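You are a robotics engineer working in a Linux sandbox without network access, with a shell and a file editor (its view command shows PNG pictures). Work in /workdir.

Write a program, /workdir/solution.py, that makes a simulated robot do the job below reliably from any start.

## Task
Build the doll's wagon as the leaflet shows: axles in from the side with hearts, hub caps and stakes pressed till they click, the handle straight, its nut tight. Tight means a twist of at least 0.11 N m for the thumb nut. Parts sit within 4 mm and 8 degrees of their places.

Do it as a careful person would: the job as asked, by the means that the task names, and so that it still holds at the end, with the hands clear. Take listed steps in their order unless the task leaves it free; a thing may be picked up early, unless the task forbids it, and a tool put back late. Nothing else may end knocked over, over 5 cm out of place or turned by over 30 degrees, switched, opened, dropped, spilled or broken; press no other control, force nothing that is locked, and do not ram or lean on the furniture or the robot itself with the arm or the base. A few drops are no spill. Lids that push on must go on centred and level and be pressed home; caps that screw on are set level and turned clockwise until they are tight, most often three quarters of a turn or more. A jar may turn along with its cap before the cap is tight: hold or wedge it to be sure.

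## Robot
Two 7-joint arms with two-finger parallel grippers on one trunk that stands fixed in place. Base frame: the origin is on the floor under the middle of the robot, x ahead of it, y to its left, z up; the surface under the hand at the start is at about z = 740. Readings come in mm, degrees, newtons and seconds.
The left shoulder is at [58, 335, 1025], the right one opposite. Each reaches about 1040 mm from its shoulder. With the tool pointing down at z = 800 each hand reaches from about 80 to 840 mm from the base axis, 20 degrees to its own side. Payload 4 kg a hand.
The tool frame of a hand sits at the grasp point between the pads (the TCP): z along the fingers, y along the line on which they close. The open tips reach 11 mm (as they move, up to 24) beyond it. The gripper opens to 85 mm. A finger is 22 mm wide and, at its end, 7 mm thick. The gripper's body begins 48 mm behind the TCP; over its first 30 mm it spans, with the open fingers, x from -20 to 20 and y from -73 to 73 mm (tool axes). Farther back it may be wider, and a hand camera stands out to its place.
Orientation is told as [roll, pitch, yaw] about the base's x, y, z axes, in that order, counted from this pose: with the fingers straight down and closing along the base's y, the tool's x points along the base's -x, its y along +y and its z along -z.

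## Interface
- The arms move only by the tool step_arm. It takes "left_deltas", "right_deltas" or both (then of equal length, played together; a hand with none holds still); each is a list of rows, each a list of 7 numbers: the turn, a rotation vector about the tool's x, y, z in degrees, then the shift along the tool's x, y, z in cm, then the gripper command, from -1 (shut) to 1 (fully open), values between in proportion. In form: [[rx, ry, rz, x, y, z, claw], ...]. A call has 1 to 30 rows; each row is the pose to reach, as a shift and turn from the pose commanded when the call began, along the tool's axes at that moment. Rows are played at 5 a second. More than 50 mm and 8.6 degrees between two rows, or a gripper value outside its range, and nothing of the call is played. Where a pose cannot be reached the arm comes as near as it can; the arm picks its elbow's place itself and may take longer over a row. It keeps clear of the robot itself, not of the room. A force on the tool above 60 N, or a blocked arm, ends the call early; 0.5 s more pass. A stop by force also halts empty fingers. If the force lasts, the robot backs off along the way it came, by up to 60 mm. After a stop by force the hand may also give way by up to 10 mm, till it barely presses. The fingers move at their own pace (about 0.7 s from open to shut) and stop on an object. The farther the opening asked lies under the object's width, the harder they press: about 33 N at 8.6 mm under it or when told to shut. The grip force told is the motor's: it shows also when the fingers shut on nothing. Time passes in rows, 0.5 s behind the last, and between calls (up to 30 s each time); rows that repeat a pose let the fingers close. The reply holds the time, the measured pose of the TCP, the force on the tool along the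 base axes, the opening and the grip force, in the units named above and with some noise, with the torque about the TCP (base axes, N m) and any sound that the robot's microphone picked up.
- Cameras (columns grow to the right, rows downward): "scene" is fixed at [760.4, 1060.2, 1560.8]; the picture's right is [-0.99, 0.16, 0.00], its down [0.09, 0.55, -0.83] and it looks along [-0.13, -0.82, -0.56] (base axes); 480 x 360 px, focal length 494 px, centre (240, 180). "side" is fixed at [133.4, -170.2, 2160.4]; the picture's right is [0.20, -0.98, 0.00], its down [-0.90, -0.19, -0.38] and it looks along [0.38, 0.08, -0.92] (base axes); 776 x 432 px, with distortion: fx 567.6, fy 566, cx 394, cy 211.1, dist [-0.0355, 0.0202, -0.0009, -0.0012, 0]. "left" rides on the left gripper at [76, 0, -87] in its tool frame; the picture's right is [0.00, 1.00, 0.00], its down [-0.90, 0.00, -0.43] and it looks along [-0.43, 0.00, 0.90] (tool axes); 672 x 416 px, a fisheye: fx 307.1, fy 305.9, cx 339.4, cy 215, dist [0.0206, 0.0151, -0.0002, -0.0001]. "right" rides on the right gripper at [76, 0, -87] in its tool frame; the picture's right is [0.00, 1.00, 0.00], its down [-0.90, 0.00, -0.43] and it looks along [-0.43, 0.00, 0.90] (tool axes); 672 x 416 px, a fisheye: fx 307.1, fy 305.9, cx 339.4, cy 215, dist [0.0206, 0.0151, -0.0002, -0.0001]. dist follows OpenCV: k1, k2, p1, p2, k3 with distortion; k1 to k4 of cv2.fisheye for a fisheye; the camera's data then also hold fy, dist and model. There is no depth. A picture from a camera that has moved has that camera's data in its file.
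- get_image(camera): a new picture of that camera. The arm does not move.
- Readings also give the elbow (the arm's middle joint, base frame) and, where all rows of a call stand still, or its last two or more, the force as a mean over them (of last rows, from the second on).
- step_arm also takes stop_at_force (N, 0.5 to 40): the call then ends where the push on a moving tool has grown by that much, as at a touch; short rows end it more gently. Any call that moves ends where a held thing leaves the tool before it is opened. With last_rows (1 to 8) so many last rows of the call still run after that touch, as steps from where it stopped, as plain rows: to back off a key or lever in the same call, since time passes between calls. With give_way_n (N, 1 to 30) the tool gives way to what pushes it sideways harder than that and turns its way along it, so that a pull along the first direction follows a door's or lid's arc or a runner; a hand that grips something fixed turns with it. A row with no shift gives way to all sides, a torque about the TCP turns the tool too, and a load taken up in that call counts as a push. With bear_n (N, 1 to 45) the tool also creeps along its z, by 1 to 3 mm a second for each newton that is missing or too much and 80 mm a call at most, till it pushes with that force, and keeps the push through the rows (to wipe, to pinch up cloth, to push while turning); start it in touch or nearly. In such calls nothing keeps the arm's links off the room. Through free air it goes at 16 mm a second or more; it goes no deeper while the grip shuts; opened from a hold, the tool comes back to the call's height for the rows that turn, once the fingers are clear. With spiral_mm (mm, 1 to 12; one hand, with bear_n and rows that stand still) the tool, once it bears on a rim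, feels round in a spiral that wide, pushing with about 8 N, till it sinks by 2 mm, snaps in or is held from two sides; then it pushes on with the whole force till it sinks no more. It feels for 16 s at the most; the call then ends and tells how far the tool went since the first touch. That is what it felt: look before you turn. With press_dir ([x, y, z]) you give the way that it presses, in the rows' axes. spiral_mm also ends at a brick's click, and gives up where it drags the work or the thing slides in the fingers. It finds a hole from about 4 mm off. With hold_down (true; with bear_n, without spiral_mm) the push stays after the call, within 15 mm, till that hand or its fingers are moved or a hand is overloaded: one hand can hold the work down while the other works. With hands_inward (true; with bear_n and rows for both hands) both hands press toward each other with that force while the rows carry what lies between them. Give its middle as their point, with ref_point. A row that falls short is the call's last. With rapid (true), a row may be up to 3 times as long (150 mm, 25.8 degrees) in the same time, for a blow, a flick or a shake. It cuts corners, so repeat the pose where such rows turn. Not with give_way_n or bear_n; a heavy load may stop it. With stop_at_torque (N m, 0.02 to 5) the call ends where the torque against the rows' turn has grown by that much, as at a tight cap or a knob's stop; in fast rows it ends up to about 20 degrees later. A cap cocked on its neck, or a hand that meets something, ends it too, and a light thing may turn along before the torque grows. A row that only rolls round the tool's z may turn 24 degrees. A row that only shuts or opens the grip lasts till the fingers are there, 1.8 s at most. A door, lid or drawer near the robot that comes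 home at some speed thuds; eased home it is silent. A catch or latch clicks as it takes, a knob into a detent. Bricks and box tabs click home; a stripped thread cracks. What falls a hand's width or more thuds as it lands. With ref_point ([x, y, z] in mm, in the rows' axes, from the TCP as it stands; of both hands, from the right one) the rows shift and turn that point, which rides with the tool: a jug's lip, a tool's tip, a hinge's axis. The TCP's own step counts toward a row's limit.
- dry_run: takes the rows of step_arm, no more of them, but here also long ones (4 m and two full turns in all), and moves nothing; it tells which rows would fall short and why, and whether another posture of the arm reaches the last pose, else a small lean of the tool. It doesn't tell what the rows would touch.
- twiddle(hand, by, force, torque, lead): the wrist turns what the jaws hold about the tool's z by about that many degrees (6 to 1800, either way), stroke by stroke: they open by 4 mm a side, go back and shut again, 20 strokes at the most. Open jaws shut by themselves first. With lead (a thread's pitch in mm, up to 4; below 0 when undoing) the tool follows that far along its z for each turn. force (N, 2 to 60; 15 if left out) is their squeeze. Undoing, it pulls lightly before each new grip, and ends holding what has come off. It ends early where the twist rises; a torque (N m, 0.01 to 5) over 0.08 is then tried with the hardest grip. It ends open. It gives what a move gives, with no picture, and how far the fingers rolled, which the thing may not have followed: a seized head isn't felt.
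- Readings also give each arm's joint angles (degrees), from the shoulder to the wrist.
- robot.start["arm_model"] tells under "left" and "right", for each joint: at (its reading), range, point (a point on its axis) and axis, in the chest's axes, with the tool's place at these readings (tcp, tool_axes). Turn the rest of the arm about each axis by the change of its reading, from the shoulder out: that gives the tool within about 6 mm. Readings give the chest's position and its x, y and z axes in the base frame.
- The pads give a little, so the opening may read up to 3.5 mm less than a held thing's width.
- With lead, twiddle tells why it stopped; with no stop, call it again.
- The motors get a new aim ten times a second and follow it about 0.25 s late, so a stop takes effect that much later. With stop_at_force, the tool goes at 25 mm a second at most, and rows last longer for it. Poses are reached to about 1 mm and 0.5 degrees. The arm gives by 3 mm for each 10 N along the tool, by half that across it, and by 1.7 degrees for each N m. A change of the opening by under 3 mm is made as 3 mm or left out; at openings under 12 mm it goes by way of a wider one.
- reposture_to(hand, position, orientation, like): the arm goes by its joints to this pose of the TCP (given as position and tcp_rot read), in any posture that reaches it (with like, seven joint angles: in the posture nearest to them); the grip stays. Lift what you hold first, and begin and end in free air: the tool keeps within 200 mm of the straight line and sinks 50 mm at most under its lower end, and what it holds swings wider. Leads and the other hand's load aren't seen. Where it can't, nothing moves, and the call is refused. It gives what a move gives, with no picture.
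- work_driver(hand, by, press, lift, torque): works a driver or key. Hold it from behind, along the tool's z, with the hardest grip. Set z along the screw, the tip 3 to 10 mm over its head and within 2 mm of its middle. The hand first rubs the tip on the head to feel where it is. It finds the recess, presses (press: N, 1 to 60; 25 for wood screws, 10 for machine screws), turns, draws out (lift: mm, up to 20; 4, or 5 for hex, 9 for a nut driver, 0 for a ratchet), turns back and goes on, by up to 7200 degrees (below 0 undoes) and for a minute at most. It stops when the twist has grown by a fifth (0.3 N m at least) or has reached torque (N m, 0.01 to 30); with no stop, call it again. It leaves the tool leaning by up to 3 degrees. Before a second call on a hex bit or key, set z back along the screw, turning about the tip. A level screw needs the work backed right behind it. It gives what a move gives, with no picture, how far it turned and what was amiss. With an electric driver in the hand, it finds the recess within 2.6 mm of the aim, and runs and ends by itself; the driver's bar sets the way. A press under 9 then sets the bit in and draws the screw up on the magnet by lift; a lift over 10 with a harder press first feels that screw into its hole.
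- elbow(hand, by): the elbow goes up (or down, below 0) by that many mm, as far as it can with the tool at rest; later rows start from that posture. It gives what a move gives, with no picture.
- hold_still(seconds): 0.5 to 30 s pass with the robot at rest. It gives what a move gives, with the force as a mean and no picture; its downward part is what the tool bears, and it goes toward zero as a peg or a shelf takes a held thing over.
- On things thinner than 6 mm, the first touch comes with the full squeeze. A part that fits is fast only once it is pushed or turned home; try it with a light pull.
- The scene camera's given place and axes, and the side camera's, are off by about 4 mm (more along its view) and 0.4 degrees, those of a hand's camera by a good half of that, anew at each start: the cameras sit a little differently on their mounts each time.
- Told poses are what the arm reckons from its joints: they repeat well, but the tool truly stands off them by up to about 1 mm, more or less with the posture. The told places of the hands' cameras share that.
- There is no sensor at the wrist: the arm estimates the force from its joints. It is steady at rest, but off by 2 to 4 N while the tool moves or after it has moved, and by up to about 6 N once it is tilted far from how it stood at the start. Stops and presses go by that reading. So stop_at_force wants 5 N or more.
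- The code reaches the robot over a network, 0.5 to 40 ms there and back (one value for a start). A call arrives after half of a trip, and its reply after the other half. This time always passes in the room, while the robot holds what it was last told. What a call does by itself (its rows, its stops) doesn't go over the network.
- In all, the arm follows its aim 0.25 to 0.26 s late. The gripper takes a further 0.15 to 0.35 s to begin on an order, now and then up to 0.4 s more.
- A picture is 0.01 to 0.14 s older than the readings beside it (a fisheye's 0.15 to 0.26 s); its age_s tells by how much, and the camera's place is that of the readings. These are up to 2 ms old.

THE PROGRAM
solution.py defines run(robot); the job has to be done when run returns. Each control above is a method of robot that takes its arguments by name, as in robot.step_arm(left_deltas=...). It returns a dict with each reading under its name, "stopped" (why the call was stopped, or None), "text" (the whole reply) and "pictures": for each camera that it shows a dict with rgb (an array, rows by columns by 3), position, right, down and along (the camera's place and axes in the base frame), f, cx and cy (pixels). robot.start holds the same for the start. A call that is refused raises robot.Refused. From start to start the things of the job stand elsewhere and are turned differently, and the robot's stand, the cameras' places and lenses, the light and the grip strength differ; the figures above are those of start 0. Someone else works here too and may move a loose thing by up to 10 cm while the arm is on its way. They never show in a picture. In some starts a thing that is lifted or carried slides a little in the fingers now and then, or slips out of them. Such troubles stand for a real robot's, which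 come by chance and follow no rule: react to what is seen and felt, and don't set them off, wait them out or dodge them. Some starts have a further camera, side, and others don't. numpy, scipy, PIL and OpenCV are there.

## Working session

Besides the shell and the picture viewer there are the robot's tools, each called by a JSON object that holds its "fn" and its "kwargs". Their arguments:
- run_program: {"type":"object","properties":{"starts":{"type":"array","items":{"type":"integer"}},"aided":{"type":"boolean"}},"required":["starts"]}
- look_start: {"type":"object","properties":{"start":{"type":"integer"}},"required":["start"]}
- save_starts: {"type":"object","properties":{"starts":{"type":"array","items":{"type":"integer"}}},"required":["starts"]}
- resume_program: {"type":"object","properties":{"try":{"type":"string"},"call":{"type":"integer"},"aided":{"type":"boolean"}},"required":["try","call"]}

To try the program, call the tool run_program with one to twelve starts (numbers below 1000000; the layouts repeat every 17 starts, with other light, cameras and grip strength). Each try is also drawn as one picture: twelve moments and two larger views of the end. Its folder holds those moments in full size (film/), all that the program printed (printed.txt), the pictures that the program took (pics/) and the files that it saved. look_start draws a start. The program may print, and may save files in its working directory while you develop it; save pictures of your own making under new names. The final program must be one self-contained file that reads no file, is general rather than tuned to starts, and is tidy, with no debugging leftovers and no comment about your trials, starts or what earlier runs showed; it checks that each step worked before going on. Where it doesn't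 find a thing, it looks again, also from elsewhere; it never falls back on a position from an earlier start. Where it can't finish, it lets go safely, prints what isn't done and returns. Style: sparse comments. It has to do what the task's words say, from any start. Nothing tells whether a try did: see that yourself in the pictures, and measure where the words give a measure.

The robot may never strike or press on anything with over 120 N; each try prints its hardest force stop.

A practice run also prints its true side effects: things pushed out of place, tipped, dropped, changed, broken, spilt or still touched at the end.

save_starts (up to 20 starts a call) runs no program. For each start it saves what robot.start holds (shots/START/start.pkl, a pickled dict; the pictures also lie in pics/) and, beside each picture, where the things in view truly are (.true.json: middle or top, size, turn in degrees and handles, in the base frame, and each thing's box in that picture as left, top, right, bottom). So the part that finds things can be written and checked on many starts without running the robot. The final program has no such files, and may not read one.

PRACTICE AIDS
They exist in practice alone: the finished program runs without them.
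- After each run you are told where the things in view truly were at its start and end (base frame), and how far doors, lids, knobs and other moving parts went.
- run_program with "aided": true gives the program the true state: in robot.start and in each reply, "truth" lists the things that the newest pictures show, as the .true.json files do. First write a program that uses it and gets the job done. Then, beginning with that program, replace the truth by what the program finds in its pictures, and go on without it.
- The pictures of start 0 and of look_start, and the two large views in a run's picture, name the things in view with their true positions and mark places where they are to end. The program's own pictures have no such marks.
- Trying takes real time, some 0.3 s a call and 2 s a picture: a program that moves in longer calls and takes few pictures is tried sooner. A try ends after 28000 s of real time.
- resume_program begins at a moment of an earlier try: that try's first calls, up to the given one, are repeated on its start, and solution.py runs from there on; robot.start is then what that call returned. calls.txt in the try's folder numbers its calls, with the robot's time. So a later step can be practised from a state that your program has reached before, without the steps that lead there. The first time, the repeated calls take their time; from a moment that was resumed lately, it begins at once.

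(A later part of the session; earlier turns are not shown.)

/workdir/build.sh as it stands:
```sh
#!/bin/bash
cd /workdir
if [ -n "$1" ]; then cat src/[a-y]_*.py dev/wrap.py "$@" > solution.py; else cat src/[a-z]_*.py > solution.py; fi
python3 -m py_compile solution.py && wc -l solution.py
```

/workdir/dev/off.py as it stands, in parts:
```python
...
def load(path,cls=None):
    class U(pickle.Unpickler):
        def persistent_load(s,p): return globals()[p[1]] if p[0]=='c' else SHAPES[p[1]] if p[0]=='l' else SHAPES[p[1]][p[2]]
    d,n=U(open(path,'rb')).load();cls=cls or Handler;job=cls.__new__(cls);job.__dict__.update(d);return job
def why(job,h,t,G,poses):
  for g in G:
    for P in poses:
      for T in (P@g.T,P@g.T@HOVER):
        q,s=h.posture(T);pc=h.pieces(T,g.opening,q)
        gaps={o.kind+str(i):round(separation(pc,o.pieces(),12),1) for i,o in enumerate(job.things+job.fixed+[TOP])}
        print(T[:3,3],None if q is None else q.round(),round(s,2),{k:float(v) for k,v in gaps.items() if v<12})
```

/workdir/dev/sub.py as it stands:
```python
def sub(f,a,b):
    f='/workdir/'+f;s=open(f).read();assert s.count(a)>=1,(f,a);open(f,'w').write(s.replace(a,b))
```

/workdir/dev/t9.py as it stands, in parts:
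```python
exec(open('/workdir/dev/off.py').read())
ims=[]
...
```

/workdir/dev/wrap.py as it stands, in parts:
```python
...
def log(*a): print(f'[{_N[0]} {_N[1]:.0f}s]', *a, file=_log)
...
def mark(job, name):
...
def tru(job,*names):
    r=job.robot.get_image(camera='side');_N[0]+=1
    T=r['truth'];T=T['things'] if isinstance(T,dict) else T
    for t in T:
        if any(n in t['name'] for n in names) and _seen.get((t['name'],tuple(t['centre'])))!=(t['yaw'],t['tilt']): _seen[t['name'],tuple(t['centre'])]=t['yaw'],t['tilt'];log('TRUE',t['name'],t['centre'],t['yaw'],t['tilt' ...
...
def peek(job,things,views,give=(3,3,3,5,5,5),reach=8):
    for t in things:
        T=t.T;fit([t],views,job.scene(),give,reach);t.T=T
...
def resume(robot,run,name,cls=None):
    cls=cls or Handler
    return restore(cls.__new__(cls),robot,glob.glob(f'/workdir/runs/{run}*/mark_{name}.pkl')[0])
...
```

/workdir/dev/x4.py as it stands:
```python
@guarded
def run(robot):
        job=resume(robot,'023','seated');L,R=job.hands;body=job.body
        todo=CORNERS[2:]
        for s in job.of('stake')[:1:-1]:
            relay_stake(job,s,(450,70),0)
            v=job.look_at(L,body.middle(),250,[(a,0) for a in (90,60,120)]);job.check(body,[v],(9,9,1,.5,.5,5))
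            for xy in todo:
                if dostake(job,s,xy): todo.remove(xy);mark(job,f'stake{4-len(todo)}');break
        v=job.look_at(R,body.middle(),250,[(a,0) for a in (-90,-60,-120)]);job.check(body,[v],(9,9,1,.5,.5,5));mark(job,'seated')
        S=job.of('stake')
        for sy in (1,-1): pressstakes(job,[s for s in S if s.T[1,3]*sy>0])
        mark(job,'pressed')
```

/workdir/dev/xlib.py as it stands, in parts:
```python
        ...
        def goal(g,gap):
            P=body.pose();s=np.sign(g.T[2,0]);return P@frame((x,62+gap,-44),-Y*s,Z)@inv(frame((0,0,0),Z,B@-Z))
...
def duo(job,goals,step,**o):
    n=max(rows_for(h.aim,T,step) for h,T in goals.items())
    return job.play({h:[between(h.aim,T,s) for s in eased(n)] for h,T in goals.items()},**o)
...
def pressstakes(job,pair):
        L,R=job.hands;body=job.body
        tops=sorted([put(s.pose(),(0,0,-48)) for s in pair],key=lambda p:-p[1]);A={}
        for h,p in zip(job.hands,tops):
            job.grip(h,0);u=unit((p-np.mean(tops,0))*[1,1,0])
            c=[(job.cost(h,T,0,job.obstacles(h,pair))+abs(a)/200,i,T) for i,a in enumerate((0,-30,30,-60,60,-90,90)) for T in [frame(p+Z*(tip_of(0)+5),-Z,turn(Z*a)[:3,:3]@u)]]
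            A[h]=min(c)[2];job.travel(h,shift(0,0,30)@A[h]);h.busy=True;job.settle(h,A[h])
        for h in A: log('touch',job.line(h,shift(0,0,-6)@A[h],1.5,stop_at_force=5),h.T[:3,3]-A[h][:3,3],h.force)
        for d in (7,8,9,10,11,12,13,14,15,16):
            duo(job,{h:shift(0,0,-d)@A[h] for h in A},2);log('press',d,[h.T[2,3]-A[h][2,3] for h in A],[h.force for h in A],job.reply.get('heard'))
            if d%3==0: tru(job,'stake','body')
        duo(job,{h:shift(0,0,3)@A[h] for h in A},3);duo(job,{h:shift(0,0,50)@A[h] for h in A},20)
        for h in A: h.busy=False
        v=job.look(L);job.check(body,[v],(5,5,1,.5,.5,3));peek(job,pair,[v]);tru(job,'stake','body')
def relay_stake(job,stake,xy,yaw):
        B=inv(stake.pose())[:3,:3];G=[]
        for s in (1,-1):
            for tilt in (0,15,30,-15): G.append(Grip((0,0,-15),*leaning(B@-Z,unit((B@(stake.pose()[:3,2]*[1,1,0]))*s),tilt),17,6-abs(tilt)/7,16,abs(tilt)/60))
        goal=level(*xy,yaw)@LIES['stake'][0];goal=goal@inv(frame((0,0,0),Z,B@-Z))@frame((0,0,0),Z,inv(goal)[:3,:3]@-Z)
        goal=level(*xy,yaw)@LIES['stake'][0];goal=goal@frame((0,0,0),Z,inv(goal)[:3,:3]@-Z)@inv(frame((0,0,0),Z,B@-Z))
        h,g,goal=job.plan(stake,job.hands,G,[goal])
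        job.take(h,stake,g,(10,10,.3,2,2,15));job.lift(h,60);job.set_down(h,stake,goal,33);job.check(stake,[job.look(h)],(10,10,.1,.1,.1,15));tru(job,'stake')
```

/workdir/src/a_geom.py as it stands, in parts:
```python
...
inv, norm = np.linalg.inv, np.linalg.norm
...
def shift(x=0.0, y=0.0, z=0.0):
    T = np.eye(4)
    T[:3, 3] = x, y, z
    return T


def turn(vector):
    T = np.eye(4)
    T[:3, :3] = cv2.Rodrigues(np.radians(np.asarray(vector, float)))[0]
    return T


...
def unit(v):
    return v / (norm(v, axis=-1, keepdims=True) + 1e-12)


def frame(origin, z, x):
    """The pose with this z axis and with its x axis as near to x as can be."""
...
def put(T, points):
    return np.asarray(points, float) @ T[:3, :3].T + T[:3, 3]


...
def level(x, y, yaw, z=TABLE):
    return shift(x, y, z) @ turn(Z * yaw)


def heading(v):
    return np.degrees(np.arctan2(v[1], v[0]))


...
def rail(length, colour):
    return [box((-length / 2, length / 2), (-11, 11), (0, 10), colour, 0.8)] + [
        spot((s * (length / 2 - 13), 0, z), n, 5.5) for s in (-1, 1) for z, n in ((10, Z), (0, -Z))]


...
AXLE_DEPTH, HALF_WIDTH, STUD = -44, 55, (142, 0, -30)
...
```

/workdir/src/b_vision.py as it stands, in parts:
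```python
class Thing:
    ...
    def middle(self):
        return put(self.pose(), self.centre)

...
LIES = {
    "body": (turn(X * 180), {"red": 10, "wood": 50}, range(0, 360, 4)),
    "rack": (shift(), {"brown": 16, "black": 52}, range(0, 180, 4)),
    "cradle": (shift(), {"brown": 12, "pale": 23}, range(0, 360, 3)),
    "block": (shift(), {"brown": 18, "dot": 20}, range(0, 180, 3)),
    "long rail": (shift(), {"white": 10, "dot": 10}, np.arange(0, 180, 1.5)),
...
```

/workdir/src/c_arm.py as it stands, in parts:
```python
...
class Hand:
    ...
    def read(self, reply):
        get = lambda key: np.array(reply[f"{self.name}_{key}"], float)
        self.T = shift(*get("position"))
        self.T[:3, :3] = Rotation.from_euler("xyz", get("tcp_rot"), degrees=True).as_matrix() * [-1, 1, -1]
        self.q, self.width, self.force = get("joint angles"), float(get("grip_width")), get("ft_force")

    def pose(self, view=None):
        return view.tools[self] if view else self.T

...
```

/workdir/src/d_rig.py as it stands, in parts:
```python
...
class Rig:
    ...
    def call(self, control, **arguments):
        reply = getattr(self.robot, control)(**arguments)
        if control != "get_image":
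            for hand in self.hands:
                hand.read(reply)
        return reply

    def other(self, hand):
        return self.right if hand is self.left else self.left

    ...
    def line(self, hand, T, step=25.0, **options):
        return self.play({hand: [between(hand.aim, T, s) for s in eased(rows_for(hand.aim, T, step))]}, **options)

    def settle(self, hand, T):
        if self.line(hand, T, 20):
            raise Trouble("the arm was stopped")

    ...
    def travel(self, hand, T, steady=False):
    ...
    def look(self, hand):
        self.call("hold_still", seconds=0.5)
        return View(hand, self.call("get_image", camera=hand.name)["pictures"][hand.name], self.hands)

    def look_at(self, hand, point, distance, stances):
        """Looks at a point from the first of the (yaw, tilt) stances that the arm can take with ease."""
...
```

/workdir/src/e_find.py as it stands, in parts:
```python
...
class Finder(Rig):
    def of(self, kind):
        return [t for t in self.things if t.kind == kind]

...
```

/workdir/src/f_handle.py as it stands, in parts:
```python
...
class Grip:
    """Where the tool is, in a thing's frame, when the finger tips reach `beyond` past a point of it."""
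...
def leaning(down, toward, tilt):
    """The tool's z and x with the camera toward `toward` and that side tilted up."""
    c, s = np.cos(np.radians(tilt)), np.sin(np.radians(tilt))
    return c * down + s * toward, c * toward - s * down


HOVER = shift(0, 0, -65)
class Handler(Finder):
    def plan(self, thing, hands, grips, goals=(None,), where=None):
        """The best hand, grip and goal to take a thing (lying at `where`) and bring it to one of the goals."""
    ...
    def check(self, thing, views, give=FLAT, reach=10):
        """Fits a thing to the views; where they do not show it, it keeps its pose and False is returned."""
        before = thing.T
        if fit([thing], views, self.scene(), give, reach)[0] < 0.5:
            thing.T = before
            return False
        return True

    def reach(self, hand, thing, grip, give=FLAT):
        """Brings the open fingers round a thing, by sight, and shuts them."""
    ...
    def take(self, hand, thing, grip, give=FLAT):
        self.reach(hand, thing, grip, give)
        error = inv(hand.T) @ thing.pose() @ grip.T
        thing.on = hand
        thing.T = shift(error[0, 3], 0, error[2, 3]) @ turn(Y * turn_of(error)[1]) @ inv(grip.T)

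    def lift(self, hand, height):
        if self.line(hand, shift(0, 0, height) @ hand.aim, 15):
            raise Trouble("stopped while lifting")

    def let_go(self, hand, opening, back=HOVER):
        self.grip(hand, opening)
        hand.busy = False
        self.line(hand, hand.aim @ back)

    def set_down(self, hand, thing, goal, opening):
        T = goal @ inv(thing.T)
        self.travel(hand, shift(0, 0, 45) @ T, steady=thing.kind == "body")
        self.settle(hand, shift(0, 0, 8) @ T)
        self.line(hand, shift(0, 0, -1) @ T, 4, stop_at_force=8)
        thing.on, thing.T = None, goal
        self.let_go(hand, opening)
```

View /workdir/v/a.png

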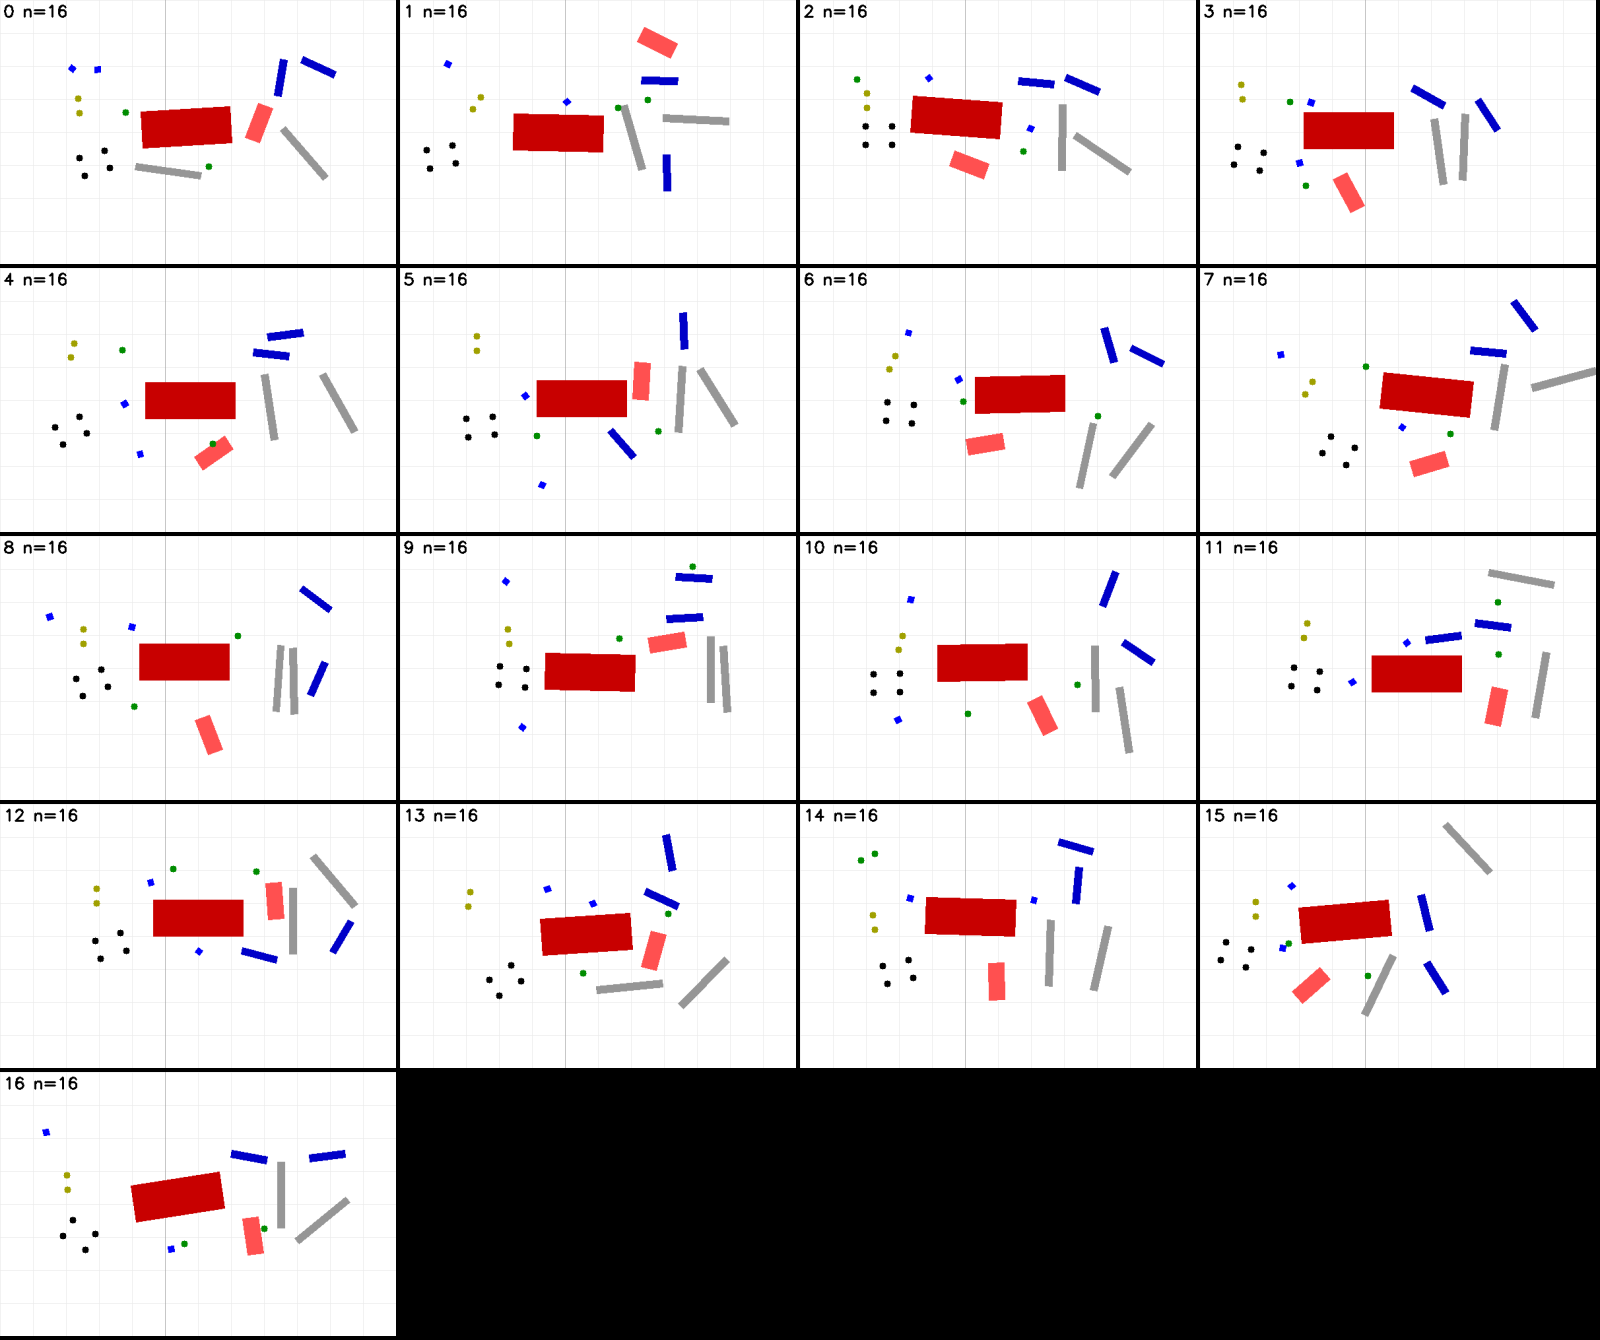

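```bash
cd /workdir && python3 - <<'E'
exec(open('dev/sub.py').read())
sub('dev/xlib.py',"""        goal=level(*xy,yaw)@LIES['stake'][0];goal=goal@inv(frame((0,0,0),Z,B@-Z))@frame((0,0,0),Z,inv(goal)[:3,:3]@-Z)
""","""        d=unit((B@-Z)*[1,1,0])
        for s in (1,-1):
            for tilt in (0,15,30): G.append(Grip((0,0,-24),*leaning(B@-Z,np.cross(d,Z)*s,tilt),48,4.5-tilt/7,14,.3+abs(tilt)/60))
""")
sub('dev/xlib.py',"job.set_down(h,stake,goal,33)","job.set_down(h,stake,goal,g.opening)")
sub('dev/x4.py',"(450,70),0","(470,70),235")
E
./build.sh dev/xlib.py dev/x4.py; cat > dev/t8.py <<'E'
exec(open('/workdir/dev/off.py').read())
exec(open('/workdir/dev/xlib.py').read().replace("h,g,goal=job.plan(stake,job.hands,G,[goal])","why(job,job.left,stake,G,[stake.pose(),goal]);return").replace('P@g.T@HOVER',''))
job=load('/workdir/runs/023_start0/mark_seated.pkl')
L,R=job.hands;P=job.body.pose()
relay_stake(job,job.of('stake')[2],(470,70),235)
E
python3 dev/t8.py | awk 'NR%2==1' | cut -c1-150
```

```text
1216 solution.py
[764.33 154.03 766.79] [  14.   79.    0.   16.   -0.   85. -101.] 1.1 {'stake20': 8.0, 'room23': -1.2, 'table24': 3.4}
[465.16  63.08 767.13] [32. 44.  0. 98. -3. 38. 95.] 0.27 {'table24': 3.4}
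[764.06 148.71 768.23] None 9.0 {'stake20': 8.0, 'room23': -0.7, 'table24': 2.7}
[468.23  67.48 768.42] [ 22.  47.   0.  96. -24.  44. 121.] 0.05 {'table24': 2.8}
[763.75 142.69 768.03] None 9.0 {'stake20': 8.0, 'room23': -2.1, 'table24': 2.2}
[471.69  72.41 768.06] [ 14.  52.   0.  91. -36.  55. 137.] 0.0 {'table24': 2.3}
[764.6  159.35 768.23] [  7.  75.   0.  26. -15.  77. -91.] 0.58 {'stake20': 8.0, 'room23': -0.9, 'table24': 2.7}
[462.13  58.76 768.71] [42. 45.  0. 97. 21. 41. 67.] 0.16 {'body1': 9.6, 'table24': 3.4}
[764.33 154.03 766.79] [14. 79.  0. 16.  0. 85. 79.] 1.1 {'stake20': 8.0, 'room23': -1.2, 'table24': 3.4}
[465.16  63.08 767.13] [ 32.  44.   0.  98.  -3.  38. -85.] 0.27 {'table24': 3.4}
[764.6  159.35 768.23] [  7.  75.   0.  26. -15.  77.  89.] 0.58 {'stake20': 8.0, 'room23': -0.9, 'table24': 2.7}
[462.13  58.76 768.71] [  42.   45.    0.   97.   21.   41. -113.] 0.16 {'body1': 9.6, 'table24': 3.4}
[764.91 165.37 768.03] [  1.  77.   0.  28. -31.  78. 100.] 0.48 {'stake20': 8.0, 'room23': -1.4, 'table24': 2.2}
[458.67  53.82 768.68] [  51.   50.    0.   94.   36.   51. -133.] 0.0 {'body1': 2.4, 'table24': 2.8}
[764.06 148.71 768.23] None 9.0 {'stake20': 8.0, 'room23': -0.7, 'table24': 2.7}
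[468.23  67.48 768.42] [ 22.  47.   0.  96. -24.  44. -59.] 0.05 {'table24': 2.8}
[763.88 145.1  764.3 ] [ 15.  80.   0.  14.  -0.  86. -12.] 1.19 {'stake20': 6.8, 'room23': -18.9, 'table24': 5.8}
[470.25  70.35 764.4 ] [  45.   46.   21.   99.  -26.   41. -154.] 0.42 {'table24': 4.8}
[758.94 145.35 765.79] [ 16.  62.   0.  58.   5.  46. -16.] 0.0 {'stake20': 6.8, 'table24': 5.0}
[474.32  67.55 765.89] [  42.   54.   19.   79.  -16.   65. -164.] 0.91 {'body1': 5.3, 'table24': 4.1}
[753.28 145.64 765.74] [  6.  59. -24.  79.  66.  27. -66.] 0.99 {'stake20': 6.7, 'table24': 4.2}
[478.96  64.3  765.84] [  39.   66.   16.   56.  -13.   89. -169.] 1.14 {'body1': 1.0, 'table24': 3.2}
[763.88 145.1  764.3 ] [ 15.  80.   0.  14.   0.  86. 168.] 1.19 {'stake20': 6.8, 'table24': 5.8}
[470.25  70.35 764.4 ] [31. 45.  0. 98. -3. 37.  6.] 0.28 {'table24': 4.8}
[768.81 144.85 765.79] None 9.0 {'stake20': 6.8, 'room23': 3.2, 'table24': 5.0}
[466.22  73.22 765.89] [ 47.  41.  23. 116. -61.  20.  62.] 1.17 {'table24': 4.1}
[774.48 144.56 765.74] None 9.0 {'stake20': 6.7, 'room23': -29.3, 'table24': 4.2}
[461.57  76.47 765.84] [  46.   42.   23.  131. -141.   28.  141.] 0.88 {'rack2': 10.2, 'table24': 3.2}
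```

{"fn": "resume_program", "kwargs": {"try": "023_start0", "call": 603, "aided": true}}

```text
start 0: the program ran to its end; ended at 1247 s after 168 calls; force stops 0; side effects: none; picture: runs/025_start0/film.png
truly, at the start (base frame, mm): doll wagon body middle [614.0, -65.0, 768.0], turned 93.0 degrees; wagon axle middle [657.0, 260.0, 761.0], turned -174.0 degrees; wagon wheel middle [468.0, 244.0, 774.0], turned -74.0 degrees; wagon wheel middle [491.0, 168.0, 774.0], turned -74.0 degrees; wagon axle middle [701.0, 264.0, 761.0], turned -174.0 degrees; wagon wheel middle [522.0, 260.0, 774.0], turned -74.0 degrees; wagon wheel middle [544.0, 183.0, 774.0], turned -74.0 degrees; long side rail middle [481.0, -10.0, 745.0], turned 82.0 degrees; short end rail middle [764.0, -351.0, 745.0], turned 170.0 degrees; long side rail middle [535.0, -422.0, 745.0], turned 41.0 degrees; short end rail middle [796.0, -465.0, 745.0], turned 66.0 degrees; wagon handle middle [627.0, -285.0, 744.0], turned -21.0 degrees; hub cap middle [792.0, 281.0, 746.0], turned -40.0 degrees; hub cap middle [789.0, 204.0, 746.0], turned 96.0 degrees; corner stake middle [659.0, 120.0, 748.0], turned -23.0 degrees; corner stake middle [495.0, -133.0, 748.0], turned -82.0 degrees
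truly, at the end (base frame, mm): doll wagon body middle [481.0, -126.0, 782.0], turned 91.0 degrees; wagon axle middle [483.0, -224.0, 767.0], turned 92.0 degrees; wagon wheel middle [543.0, -100.0, 768.0], turned -90.0 degrees; wagon wheel middle [545.0, -222.0, 768.0], turned -88.0 degrees; wagon axle middle [481.0, -100.0, 767.0], turned 90.0 degrees; wagon wheel middle [417.0, -101.0, 768.0], turned -90.0 degrees; wagon wheel middle [417.0, -226.0, 768.0], turned -88.0 degrees; long side rail middle [300.0, -20.0, 745.0], turned 90.0 degrees; short end rail middle [764.0, -351.0, 745.0], turned 170.0 degrees; long side rail middle [535.0, -422.0, 745.0], turned 41.0 degrees; short end rail middle [796.0, -465.0, 745.0], turned 66.0 degrees; wagon handle middle [627.0, -285.0, 744.0], turned -21.0 degrees; hub cap middle [404.0, -226.0, 767.0], turned 92.0 degrees; hub cap middle [402.0, -101.0, 767.0], turned -90.0 degrees; corner stake middle [439.0, -76.0, 827.0], turned 36.0 degrees; corner stake middle [525.0, -248.0, 827.0], turned 180.0 degrees
```

```bash
cd /workdir && ./lg 025 "" 190 | grep -v "hold_\|step_\|repos" | head -90
```

```text
[608 1002s] fit#119 stake on - q=0.93 moved [-0.2 -0.2 0. ] [-0.6 -0.1 1. ] at [659. 120.4 746.6]
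[622 1029s] fit#120 stake on - q=0.93 moved [ 0.1 -0.4 -0. ] [ 0. -0. 0.3] at [470.1 69.6 747.5]
[623 1029s] TRUE corner stake [470.0, 70.0, 748.0] 118.0 98
[623 1029s] TRUE corner stake [524.0, -249.0, 827.0] 179.0 0
[626 1032s] fit#121 body on - q=0.96 moved [0. 0.1 0.5] [-0. 0. -0.1] at [ 480.8 -126.5 781.8]
[626 1032s] plan 0.054587364196777344
[631 1041s] fit#122 stake on - q=0.90 moved [ 0.1 0.5 -0. ] [ 0. -0.1 0.1] at [470.1 70.1 747.4]
[638 1051s] fit#123 stake on left q=1.00 moved [ 0.1 0.3 -0.3] [-0.2 -0. 0.2] at [470.2 70.3 807.5]
[639 1051s] TRUE corner stake [470.0, 70.0, 807.0] 118.0 98
[645 1062s] fit#124 body on - q=0.75 moved [-0.2 0.5 -0. ] [0.2 0.3 0.1] at [ 480.6 -126. 781.7]
[645 1062s] fit#125 stake on left q=0.92 moved [ 0.4 0.2 -0.8] [-0.2 -0.2 0.3] at [439.5 -74.9 864. ]
[645 1062s] fit#126 stake on left q=0.92 moved [ 0.4 0.2 -0.8] [-0.2 -0.3 0.3] at [439.5 -74.9 864. ]
[647 1064s] TRUE corner stake [437.0, -77.0, 838.0] 35.0 0
[648 1067s] seat None [-0.1 -0.5 -7.5] None
[649 1067s] TRUE doll wagon body [480.0, -127.0, 782.0] 91.0 0
[649 1067s] TRUE corner stake [437.0, -77.0, 827.0] 36.0 0
[649 1067s] TRUE corner stake [524.0, -249.0, 827.0] 180.0 0
[653 1072s] fit#127 stake on body q=0.87 moved [ 0.5 -0.5 -2.7] [-0.1 0.8 -0.3] at [438.9 -74.9 826.8]
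[654 1072s] MARK stake3 real 33
[658 1078s] fit#128 stake on - q=0.97 moved [ 0.4 0.7 -0. ] [0.1 0. 4. ] at [764.3 145.8 747.4]
[672 1102s] fit#129 stake on - q=0.98 moved [ 0.3 -0.4 0. ] [ 0. -0. -0.9] at [470.3 69.6 747.5]
[678 1114s] fit#130 body on - q=0.97 moved [-0.5 -0.7 -0. ] [-0.2 0.1 0.2] at [ 480.1 -126.7 781.7]
[678 1114s] plan 0.018317222595214844
[684 1123s] fit#131 stake on - q=0.93 moved [ 0.1 0.1 -0. ] [-0. -0. 0.6] at [470.4 69.7 747.5]
[691 1133s] fit#132 stake on left q=0.97 moved [ 0.6 -0.1 0.1] [ 0.2 -0.6 -0.2] at [470.3 68.7 808.5]
[699 1146s] fit#133 body on - q=0.96 moved [-0.1 0.3 -0.2] [ 0.1 0. -0.1] at [ 480.1 -126.4 781.6]
[699 1146s] fit#134 stake on left q=0.64 moved [0.4 0.1 0.2] [-0. -0.5 -0. ] at [521.7 -75.2 862.8]
[699 1146s] fit#135 stake on left q=0.63 moved [0.4 0.1 0.2] [-0. -1.3 -0. ] at [521.7 -75.2 862.8]
[702 1150s] seat None [ 0.3 0.2 -7.1] None
[703 1150s] TRUE corner stake [438.0, -76.0, 827.0] 36.0 0
[707 1155s] fit#136 stake on body q=0.63 moved [-0.5 0.3 -2.5] [-0.3 -0.1 0.2] at [521.4 -75.5 826.7]
[708 1155s] TRUE doll wagon body [480.0, -127.0, 782.0] 90.0 0
[708 1155s] TRUE corner stake [524.0, -249.0, 827.0] 179.0 0
[708 1155s] MARK stake4 real 66
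[713 1165s] fit#137 body on - q=0.95 moved [ 0.7 -0.7 -0. ] [ 0.3 -0. 0.1] at [ 480.8 -127.2 781.5]
[713 1165s] MARK seated real 69
[724 1190s] touch None [-0.2 -0.1 -6.5] [-0.1 -0.4 0.9]
[725 1193s] touch None [ 0.2 0.2 -5.3] [ 0.8 -0.3 1. ]
[726 1194s] press 7 [np.float64(-7.60853332415445), np.float64(-6.284647395780439)] [array([-0.4, -0.2, 1.3]), array([ 0.5, -0.8, 1.8])] None
[727 1195s] press 8 [np.float64(-8.208533324154473), np.float64(-7.1846473957804164)] [array([-0.2, -0.4, 1.4]), array([-0.2, -0.3, 2.3])] None
[728 1196s] press 9 [np.float64(-8.308533324154496), np.float64(-7.584647395780507)] [array([-0.4, -0.5, 2.8]), array([-0.4, -0.4, 4.1])] None
[729 1196s] TRUE doll wagon body [480.0, -127.0, 782.0] 91.0 0
[729 1196s] TRUE corner stake [524.0, -249.0, 827.0] 180.0 0
[730 1198s] press 10 [np.float64(-8.508533324154541), np.float64(-7.584647395780507)] [array([-0.5, -0.3, 4.8]), array([-0.5, -0.4, 5.9])] None
[731 1199s] press 11 [np.float64(-8.508533324154541), np.float64(-7.6846473957804164)] [array([-0.6, -0.4, 4.7]), array([-0.5, -0.2, 8.2])] None
[732 1200s] press 12 [np.float64(-8.508533324154541), np.float64(-7.784647395780439)] [array([-0.8, -0.1, 6.3]), array([-0.5, -0.4, 10.1])] None
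[733 1200s] TRUE doll wagon body [480.0, -126.0, 782.0] 91.0 0
[733 1200s] TRUE corner stake [438.0, -77.0, 827.0] 36.0 1
[734 1202s] press 13 [np.float64(-8.708533324154473), np.float64(-7.884647395780462)] [array([-0.8, 0. , 7.7]), array([-0.3, -0.5, 9.5])] None
[735 1203s] press 14 [np.float64(-8.808533324154496), np.float64(-7.984647395780485)] [array([-1.3, 0.3, 8.9]), array([-0.1, -0.4, 11.4])] None
[736 1204s] press 15 [np.float64(-8.908533324154519), np.float64(-8.084647395780507)] [array([-1.2, 0.1, 10.1]), array([-0.2, 0. , 12.7])] None
[737 1204s] TRUE doll wagon body [481.0, -127.0, 782.0] 91.0 0
[737 1204s] TRUE corner stake [438.0, -77.0, 826.0] 36.0 1
[737 1204s] TRUE corner stake [525.0, -249.0, 827.0] 180.0 0
[738 1206s] press 16 [np.float64(-9.008533324154541), np.float64(-9.584647395780507)] [array([-1.5, 0.3, 11.4]), array([-0.6, 0.4, 13. ])] snap
[742 1211s] fit#138 body on - q=0.95 moved [ 0.4 1.4 -0.2] [-0.3 -0.1 0.3] at [ 481.3 -125.7 781.3]
[742 1211s] fit#139 stake on body q=0.60 moved [ 1.3 -0.1 -1.9] [-0.9 0.9 -0. ] at [ 441.2 -248. 827.6]
[742 1211s] fit#140 stake on body q=0.97 moved [ 0.4 0.2 -0.5] [0. 1.6 0.1] at [438.4 -75. 828.5]
[743 1211s] TRUE doll wagon body [481.0, -126.0, 782.0] 91.0 0
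[743 1211s] TRUE corner stake [525.0, -248.0, 827.0] 180.0 0
[752 1226s] touch None [ 0.1 -0.2 -5.9] [-1. 1.8 0. ]
[753 1229s] touch None [-0.1 0.1 -6.8] [ 0.4 -0.2 0.9]
[754 1230s] press 7 [np.float64(-6.950055657377106), np.float64(-7.361466813262155)] [array([-0.9, 1.7, -0.3]), array([ 0.7, -0.8, 1.2])] None
[755 1231s] press 8 [np.float64(-7.850055657377084), np.float64(-7.761466813262132)] [array([-1. , 1.9, -0.3]), array([ 0.3, -0.2, 2.7])] None
[756 1232s] press 9 [np.float64(-8.05005565737713), np.float64(-7.861466813262155)] [array([-1. , 2. , 1.2]), array([ 0.5, -0.4, 3.8])] None
[758 1234s] press 10 [np.float64(-8.250055657377061), np.float64(-8.161466813262109)] [array([-1.1, 2.1, 3.1]), array([-0.2, -0.3, 5.3])] None
[759 1235s] press 11 [np.float64(-8.350055657377084), np.float64(-8.361466813262155)] [array([-1.1, 2.2, 4.5]), array([ 0. , -0.7, 7.5])] None
[760 1236s] press 12 [np.float64(-8.350055657377084), np.float64(-8.361466813262155)] [array([-1. , 2.2, 4.5]), array([-0.2, -0.4, 9. ])] None
[761 1236s] TRUE corner stake [525.0, -248.0, 826.0] 180.0 1
[762 1238s] press 13 [np.float64(-8.450055657377106), np.float64(-8.561466813262086)] [array([-0.8, 2.4, 5.7]), array([-0.4, 0.6, 10.2])] None
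[763 1239s] press 14 [np.float64(-8.450055657377106), np.float64(-8.561466813262086)] [array([-1.2, 2.2, 7.2]), array([ 0.1, 0.5, 10. ])] None
[764 1240s] press 15 [np.float64(-8.55005565737713), np.float64(-8.661466813262109)] [array([-1.6, 2.2, 8.5]), array([ 0. , 0.6, 11.4])] None
[765 1240s] TRUE corner stake [439.0, -76.0, 827.0] 36.0 0
[765 1240s] TRUE corner stake [526.0, -248.0, 826.0] 180.0 0
[766 1242s] press 16 [np.float64(-8.650055657377038), np.float64(-8.661466813262109)] [array([-1.5, 2. , 9.7]), array([-0.4, 0.6, 12.6])] None
[770 1247s] fit#141 body on - q=0.98 moved [ 0.3 -0.1 -0.2] [-0.3 0.2 0.1] at [ 481.5 -125.9 781.1]
[770 1247s] fit#142 stake on body q=0.53 moved [ 0.5 0.1 -0.7] [ 1.1 0.5 -0. ] at [ 525.6 -247.4 829.2]
[770 1247s] fit#143 stake on body q=0.97 moved [ 0.4 -0.4 -0.2] [-0.2 1.1 -0.1] at [523.1 -73.6 828.4]
[771 1247s] MARK pressed real 110
```

```bash
cd /workdir && python3 - <<'E'
s=open('dev/xlib.py').read()
a=s.index("        for h in A: log('touch'");b=s.index("        duo(job,{h:shift(0,0,3)@A[h]")
s=s[:a]+"""        duo(job,{h:shift(0,0,-12)@A[h] for h in A},2)
        for h in A:
            for d in range(14,36,2):
                job.line(h,shift(0,0,-d)@A[h],2);log('press',h.name,d,round(h.T[2,3]-A[h][2,3],1),h.force,job.reply.get('heard'))
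                if job.reply.get('heard'): break
            job.line(h,shift(0,0,-12)@A[h],4)
"""+s[b:]
s+='''
def dorail(job,rail,goals,hands=None):
        body=job.body;half=100 if rail.kind=='long rail' else 55;G=[]
        for s in (1,-1):
            for tilt in (0,15,30,-15):
                for x in (0,25,-25): G.append(Grip((x,0,5),*leaning(-Z,s*X,tilt),22,3-abs(tilt)/7,14,abs(tilt)/60+abs(x)/100))
        P=body.pose();c=job.plan(rail,hands or job.hands,G,[P@g for g in goals])
        if c is None: log('NO PLAN',rail.middle());return False
        h,g,goal=c;rel=inv(P)@goal;o=job.other(h)
        v=job.look_at(o,body.middle(),250,[(o.side*a,0) for a in (90,60,120)]);job.check(body,[v],(9,9,1,.5,.5,5))
        job.take(h,rail,g);job.lift(h,60);peek(job,[rail],[job.look(h)],(2,2,2,2,2,2));tru(job,'rail')
        T=lambda z:shift(0,0,z-rel[2,3])@body.pose()@rel@inv(rail.T)
        job.travel(h,T(60));v=job.look(h);job.check(body,[v],(5,5,.5,.5,.5,3));peek(job,[rail],[v],(2,2,2,2,2,2))
        job.settle(h,T(43));tru(job,'rail','stake');log('rail',job.line(h,T(rel[2,3]-.5),2.5,stop_at_force=5),h.T[:3,3]-T(rel[2,3])[:3,3],h.force);tru(job,'rail','body')
        rail.on=body;rail.T=rel;job.let_go(h,36);peek(job,[rail],[job.look(h)]);tru(job,'rail','body')
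        return True
'''
open('dev/xlib.py','w').write(s)
E
cat > dev/x4.py <<'E'
@guarded
def run(robot):
        job=resume(robot,'025','seated');L,R=job.hands;body=job.body
        S=job.of('stake')
        for sy in (1,-1): pressstakes(job,[s for s in S if s.T[1,3]*sy>0])
        for s in S: s.T[2,3]=-9
        mark(job,'pressed')
        for r,y in zip(job.of('long rail'),(-42,42)): dorail(job,r,[shift(0,y,12)@turn(Z*a) for a in (0,180)])
        mark(job,'long')
        for r,x in zip(job.of('short rail'),(87,-87)): dorail(job,r,[shift(x,0,22)@turn(Z*a) for a in (90,-90)])
        mark(job,'short')
E
./build.sh dev/xlib.py dev/x4.py
```

```text
1232 solution.py
```

{"fn": "resume_program", "kwargs": {"try": "025_start0", "call": 713, "aided": true}}

```text
start 0: the program ran to its end; ended at 1386 s after 141 calls; force stops 0; side effects: none; picture: runs/026_start0/film.png
truly, at the start (base frame, mm): doll wagon body middle [614.0, -65.0, 768.0], turned 93.0 degrees; wagon axle middle [657.0, 260.0, 761.0], turned -174.0 degrees; wagon wheel middle [468.0, 244.0, 774.0], turned -74.0 degrees; wagon wheel middle [491.0, 168.0, 774.0], turned -74.0 degrees; wagon axle middle [701.0, 264.0, 761.0], turned -174.0 degrees; wagon wheel middle [522.0, 260.0, 774.0], turned -74.0 degrees; wagon wheel middle [544.0, 183.0, 774.0], turned -74.0 degrees; long side rail middle [481.0, -10.0, 745.0], turned 82.0 degrees; short end rail middle [764.0, -351.0, 745.0], turned 170.0 degrees; long side rail middle [535.0, -422.0, 745.0], turned 41.0 degrees; short end rail middle [796.0, -465.0, 745.0], turned 66.0 degrees; wagon handle middle [627.0, -285.0, 744.0], turned -21.0 degrees; hub cap middle [792.0, 281.0, 746.0], turned -40.0 degrees; hub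 cap middle [789.0, 204.0, 746.0], turned 96.0 degrees; corner stake middle [659.0, 120.0, 748.0], turned -23.0 degrees; corner stake middle [495.0, -133.0, 748.0], turned -82.0 degrees
truly, at the end (base frame, mm): doll wagon body middle [481.0, -126.0, 782.0], turned 91.0 degrees; wagon axle middle [483.0, -224.0, 767.0], turned 92.0 degrees; wagon wheel middle [543.0, -100.0, 768.0], turned -90.0 degrees; wagon wheel middle [545.0, -222.0, 768.0], turned -89.0 degrees; wagon axle middle [480.0, -100.0, 767.0], turned 90.0 degrees; wagon wheel middle [417.0, -101.0, 768.0], turned -90.0 degrees; wagon wheel middle [418.0, -226.0, 768.0], turned -88.0 degrees; long side rail middle [440.0, -163.0, 827.0], turned 91.0 degrees; short end rail middle [479.0, -75.0, 837.0], turned -179.0 degrees; long side rail middle [524.0, -162.0, 827.0], turned 91.0 degrees; short end rail middle [796.0, -465.0, 745.0], turned 66.0 degrees; wagon handle middle [627.0, -285.0, 744.0], turned -21.0 degrees; hub cap middle [404.0, -226.0, 767.0], turned 92.0 degrees; hub cap middle [401.0, -101.0, 767.0], turned -90.0 degrees; corner stake middle [438.0, -76.0, 826.0], turned 36.0 degrees; corner stake middle [526.0, -248.0, 826.0], turned -180.0 degrees
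```

```bash
cd /workdir && ./lg 026 "" 150 | grep -v "hold_\|step_\|repos" | head -120
```

```text
[725 1194s] press left 14 -8.6 [-0.8 1.4 9. ] None
[726 1195s] press left 16 -8.8 [-0.7 1.4 11.6] None
[727 1197s] press left 18 -9.2 [-0.8 1.2 14.1] None
[728 1198s] press left 20 -10.2 [-2.1 2.5 15.9] snap
[730 1201s] press right 14 -8.2 [-1. -0.2 13.6] None
[731 1203s] press right 16 -9.5 [-0.7 -1. 16.2] snap
[736 1209s] fit#138 body on - q=0.95 moved [ 0. 1.7 -0.3] [-0.3 -0.1 0.6] at [ 480.9 -125.4 781.3]
[736 1209s] fit#139 stake on body q=0.60 moved [ 1.4 -0.1 -2. ] [-0.7 1. -0. ] at [ 441.4 -247.8 827.4]
[736 1209s] fit#140 stake on body q=1.00 moved [ 1.1 0.2 -0.9] [-0. 1.8 0.2] at [437.6 -74.2 828.1]
[737 1209s] TRUE doll wagon body [481.0, -126.0, 782.0] 91.0 0
[737 1209s] TRUE corner stake [437.0, -76.0, 826.0] 35.0 0
[737 1209s] TRUE corner stake [525.0, -248.0, 827.0] -180.0 0
[747 1227s] press left 14 -8.3 [-0.1 2. 8.2] None
[748 1228s] press left 16 -8.5 [-0.3 2. 10.6] None
[749 1230s] press left 18 -8.8 [-0.4 2. 13.2] None
[750 1231s] press left 20 -9.6 [-1.1 2.5 14.4] snap
[752 1234s] press right 14 -8.6 [-0.1 -0.5 11.5] None
[753 1236s] press right 16 -8.8 [-0.4 -1.1 12.8] None
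[754 1237s] press right 18 -9.7 [-1.6 -0.1 15. ] snap
[759 1244s] fit#141 body on - q=0.97 moved [-0.2 -0.7 -0.1] [-0.3 0.2 0.1] at [ 480.7 -126.1 781.2]
[759 1244s] fit#142 stake on body q=0.33 moved [ 0.8 0.2 -1.1] [1.1 0.7 0.1] at [ 525.6 -247. 828.9]
[759 1244s] fit#143 stake on body q=1.00 moved [ 0.8 -0.2 -0.6] [-0.1 1. 0.1] at [521.8 -73.1 828. ]
[760 1244s] TRUE corner stake [438.0, -76.0, 826.0] 36.0 0
[760 1244s] TRUE corner stake [526.0, -248.0, 826.0] -180.0 0
[760 1244s] MARK pressed real 94
[766 1256s] fit#144 body on - q=0.93 moved [ 0.3 -0.2 0.5] [ 0.1 -0. -0.1] at [ 481. -126.3 781.6]
[772 1270s] fit#145 long rail on - q=1.00 moved [-0.1 -0.2 -0. ] [ 0. -0. -0.1] at [ 534.7 -421.8 744.4]
[779 1280s] fit#146 long rail on right q=0.59 moved [ 0.1 -0. -0.6] [0.1 0.5 0.1] at [ 534.9 -421.8 805.3]
[780 1280s] TRUE long side rail [300.0, -20.0, 745.0] 90.0 0
[780 1280s] TRUE short end rail [764.0, -351.0, 745.0] 170.0 0
[780 1280s] TRUE long side rail [535.0, -422.0, 805.0] 41.0 0
[780 1280s] TRUE short end rail [796.0, -465.0, 745.0] 66.0 0
[785 1288s] fit#147 body on - q=0.93 moved [ 0.2 -0.7 -0. ] [ 0.1 -0. 0.2] at [ 481.1 -127. 781.6]
[785 1288s] fit#148 long rail on right q=0.92 moved [ 0.6 0.2 -2.1] [0.2 1.2 0.1] at [ 524.2 -160.5 877. ]
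[787 1289s] TRUE long side rail [524.0, -161.0, 858.0] 91.0 1
[788 1293s] rail None [-0.1 -0.1 0.1] [0.3 0.8 1.6]
[789 1293s] TRUE long side rail [524.0, -162.0, 827.0] 91.0 0
[793 1297s] fit#149 long rail on body q=0.71 moved [1.1 0.1 0.6] [ 0.2 -0.9 0.1] at [ 523.9 -160.5 827.2]
[798 1306s] fit#150 body on - q=0.93 moved [-0.4 1. -0. ] [ 0. -0. -0.1] at [ 480.8 -126. 781.6]
[803 1317s] fit#151 long rail on - q=0.97 moved [ 0.4 0.1 -0. ] [ 0. -0. 0.1] at [299.9 -19.6 745. ]
[810 1326s] fit#152 long rail on right q=0.69 moved [ 0.6 0.2 -2.5] [-0.2 1.6 0.3] at [300.5 -18.3 807.3]
[811 1326s] TRUE long side rail [300.0, -20.0, 805.0] 90.0 0
[815 1332s] fit#153 body on - q=0.74 moved [ 0.5 -0.5 -0.1] [0.2 0. 0.1] at [ 481.2 -126.5 781.5]
[815 1332s] fit#154 long rail on right q=0.86 moved [ 0.4 0.3 -1.6] [0.1 1.2 0. ] at [ 439.9 -162. 875.7]
[817 1333s] TRUE long side rail [440.0, -163.0, 857.0] 91.0 0
[818 1337s] rail None [-0.1 0.4 0. ] [-0.5 -0.8 3.8]
[819 1337s] TRUE long side rail [440.0, -163.0, 827.0] 91.0 0
[819 1337s] TRUE long side rail [524.0, -161.0, 827.0] 91.0 0
[823 1341s] fit#155 long rail on body q=0.68 moved [ 0.7 -0.4 0.1] [-0.3 -0.3 -0.2] at [ 440.6 -162.7 826.8]
[824 1341s] MARK long real 135
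[828 1350s] fit#156 body on - q=1.00 moved [-0. 0.2 -0. ] [-0. -0. -0.3] at [ 481.2 -126.3 781.5]
[833 1361s] fit#157 short rail on - q=0.93 moved [ 0.3 -0.2 -0. ] [-0. -0. 0.] at [ 764.5 -350.6 744.6]
[840 1371s] fit#158 short rail on right q=0.85 moved [-0.9 0.2 1. ] [-0.4 -0.3 -0. ] at [ 764. -350.1 803.4]
[841 1371s] TRUE short end rail [765.0, -350.0, 805.0] 170.0 0
[845 1378s] fit#159 body on - q=0.74 moved [-1. -0.1 -0.2] [-0.1 -0.1 0.1] at [ 480.3 -126.4 781.3]
[845 1378s] fit#160 short rail on right q=0.88 moved [-0.3 0.3 0.4] [-0.3 0.1 -0. ] at [479.9 -75.8 873.7]
[847 1379s] TRUE short end rail [479.0, -75.0, 857.0] -179.0 0
[848 1382s] rail None [0.1 0.4 0.4] [ 0.3 -0.6 2.9]
[849 1382s] TRUE short end rail [479.0, -75.0, 837.0] -179.0 0
[849 1382s] TRUE long side rail [524.0, -161.0, 827.0] 92.0 0
[853 1386s] fit#161 short rail on body q=0.97 moved [-0.1 -0.5 -0.1] [ 0.9 -0.9 -0.1] at [479.7 -75.2 835.9]
[854 1386s] NO PLAN [ 796. -464.4 744.9]
[854 1386s] MARK short real 155
```

```bash
cd /workdir && cat >> dev/xlib.py <<'E'
def dohandle(job):
        body=job.body;t=job.of('handle')[0];G=[]
        for s in (1,-1):
            for tilt in (0,15,30,-15): G.append(Grip((50,0,4.5),*leaning(-Z,s*X,tilt),22,2.5-abs(tilt)/7,14,abs(tilt)/60))
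        rel=shift(*STUD);h,g,goal=job.plan(t,job.hands,G,[body.pose()@rel])
        job.take(h,t,g);job.lift(h,60);peek(job,[t],[job.look(h)],(2,2,2,2,2,2))
        T=lambda z:shift(0,0,z)@body.pose()@rel@inv(t.T)
        job.travel(h,T(50));v=job.look(h);job.check(body,[v],(5,5,.5,.5,.5,3));peek(job,[t],[v],(2,2,2,2,2,2))
        job.settle(h,T(29));tru(job,'handle');log('handle',job.line(h,T(-.5),2.5,stop_at_force=5),h.T[:3,3]-T(0)[:3,3],h.force);tru(job,'handle','body')
        t.on=body;t.T=rel;job.let_go(h,36);job.call('hold_still',seconds=2);peek(job,[t],[job.look(h)],(3,3,5,5,15,10));tru(job,'handle','body')
def donut(job):
        L,R=job.hands;body=job.body;t=job.of('nut')[0];handle=job.of('handle')[0]
        G=[Grip((0,0,14),-Z,turn(Z*a)[:3,0],23.8,7,14) for a in range(0,360,30)]
        h,g,_=job.plan(t,[R],G);job.take(R,t,g);job.lift(R,60);peek(job,[t],[job.look(R)],(2,2,2,2,2,.1));R.busy=True
        gh=Grip((72,0,4.5),*leaning(-Z,-X,50),22,4,16);job.reach(L,handle,gh,(2,2,3,2,10,10));L.busy=True
        job.line(L,body.pose()@shift(*STUD)@gh.T,3);tru(job,'handle','body')
        def T(z,a=0):
            P=body.pose();return frame(put(P,STUD)+Z*z,-Z,turn(Z*a)[:3,:3]@-P[:3,0])@shift(*-put(t.T,(0,0,0)))
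        job.travel(R,T(60));v=job.look(R);job.check(body,[v],(5,5,.5,.5,.5,3));peek(job,[t],[v],(2,2,2,2,2,.1))
        job.settle(R,T(29));mark(job,'over');log('nut',job.line(R,T(8),1.5,stop_at_force=5),R.T[:3,3]-T(0)[:3,3],R.force)
        mark(job,'nuton')
        for by in (40,-40,100,200):
            r=job.call('twiddle',hand='right',by=by,lead=1*np.sign(by).item(),torque=.14);log(r['text'][:900] if by==40 else '',heading(R.T[:3,0]),R.T[:3,3]-T(0)[:3,3]);R.aim=R.T
            peek(job,[t],[job.look(R)],(2,2,5,2,2,.1))
E
cat > dev/x4.py <<'E'
@guarded
def run(robot):
        job=resume(robot,'026','short');L,R=job.hands;body=job.body
        dohandle(job);mark(job,'handle');donut(job)
E
./build.sh dev/xlib.py dev/x4.py
```

```text
1249 solution.py
```

{"fn": "resume_program", "kwargs": {"try": "026_start0", "call": 854, "aided": true}}

```text
start 0: the program ran to its end; ended at 1407 s after 13 calls; force stops 0; side effects: none; picture: runs/027_start0/film.png
truly, at the start (base frame, mm): doll wagon body middle [614.0, -65.0, 768.0], turned 93.0 degrees; wagon axle middle [657.0, 260.0, 761.0], turned -174.0 degrees; wagon wheel middle [468.0, 244.0, 774.0], turned -74.0 degrees; wagon wheel middle [491.0, 168.0, 774.0], turned -74.0 degrees; wagon axle middle [701.0, 264.0, 761.0], turned -174.0 degrees; wagon wheel middle [522.0, 260.0, 774.0], turned -74.0 degrees; wagon wheel middle [544.0, 183.0, 774.0], turned -74.0 degrees; long side rail middle [481.0, -10.0, 745.0], turned 82.0 degrees; short end rail middle [764.0, -351.0, 745.0], turned 170.0 degrees; long side rail middle [535.0, -422.0, 745.0], turned 41.0 degrees; short end rail middle [796.0, -465.0, 745.0], turned 66.0 degrees; wagon handle middle [627.0, -285.0, 744.0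], turned -21.0 degrees; hub cap middle [792.0, 281.0, 746.0], turned -40.0 degrees; hub cap middle [789.0, 204.0, 746.0], turned 96.0 degrees; corner stake middle [659.0, 120.0, 748.0], turned -23.0 degrees; corner stake middle [495.0, -133.0, 748.0], turned -82.0 degrees
truly, at the end (base frame, mm): doll wagon body middle [481.0, -126.0, 782.0], turned 91.0 degrees; wagon axle middle [483.0, -224.0, 767.0], turned 92.0 degrees; wagon wheel middle [543.0, -100.0, 768.0], turned -90.0 degrees; wagon wheel middle [545.0, -222.0, 768.0], turned -88.0 degrees; wagon axle middle [480.0, -100.0, 767.0], turned 90.0 degrees; wagon wheel middle [417.0, -101.0, 768.0], turned -90.0 degrees; wagon wheel middle [418.0, -226.0, 768.0], turned -88.0 degrees; long side rail middle [440.0, -163.0, 827.0], turned 91.0 degrees; short end rail middle [479.0, -75.0, 837.0], turned -179.0 degrees; long side rail middle [524.0, -162.0, 827.0], turned 91.0 degrees; short end rail middle [796.0, -465.0, 745.0], turned 66.0 degrees; wagon handle middle [594.0, 55.0, 745.0], turned -92.0 degrees; hub cap middle [404.0, -226.0, 767.0], turned 92.0 degrees; corner stake middle [438.0, -76.0, 826.0], turned 36.0 degrees; corner stake middle [526.0, -248.0, 826.0], turned -180.0 degrees; corner stake middle [522.0, -74.0, 826.0], turned 179.0 degrees
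 line 1249, in run
    dohandle(job);mark(job,'handle');donut(job)
    ~~~~~~~~^^^^^
  File "solution.py", line 1229, in dohandle
    job.travel(h,T(50));v=job.look(h);job.check(body,[v],(5,5,.5,.5,.5,3));peek(job,[t],[v],(2,2,2,2,2,2))
    ~~~~~~~~~~^^^^^^^^^
  File "solution.py", line 769, in travel
    raise Trouble(f"stopped on the way: {stopped}")
<run_path>.Trouble: stopped on the way: stopped in row 13 (right hand): the held thing left the tool; the commanded pose is now the measured one
```

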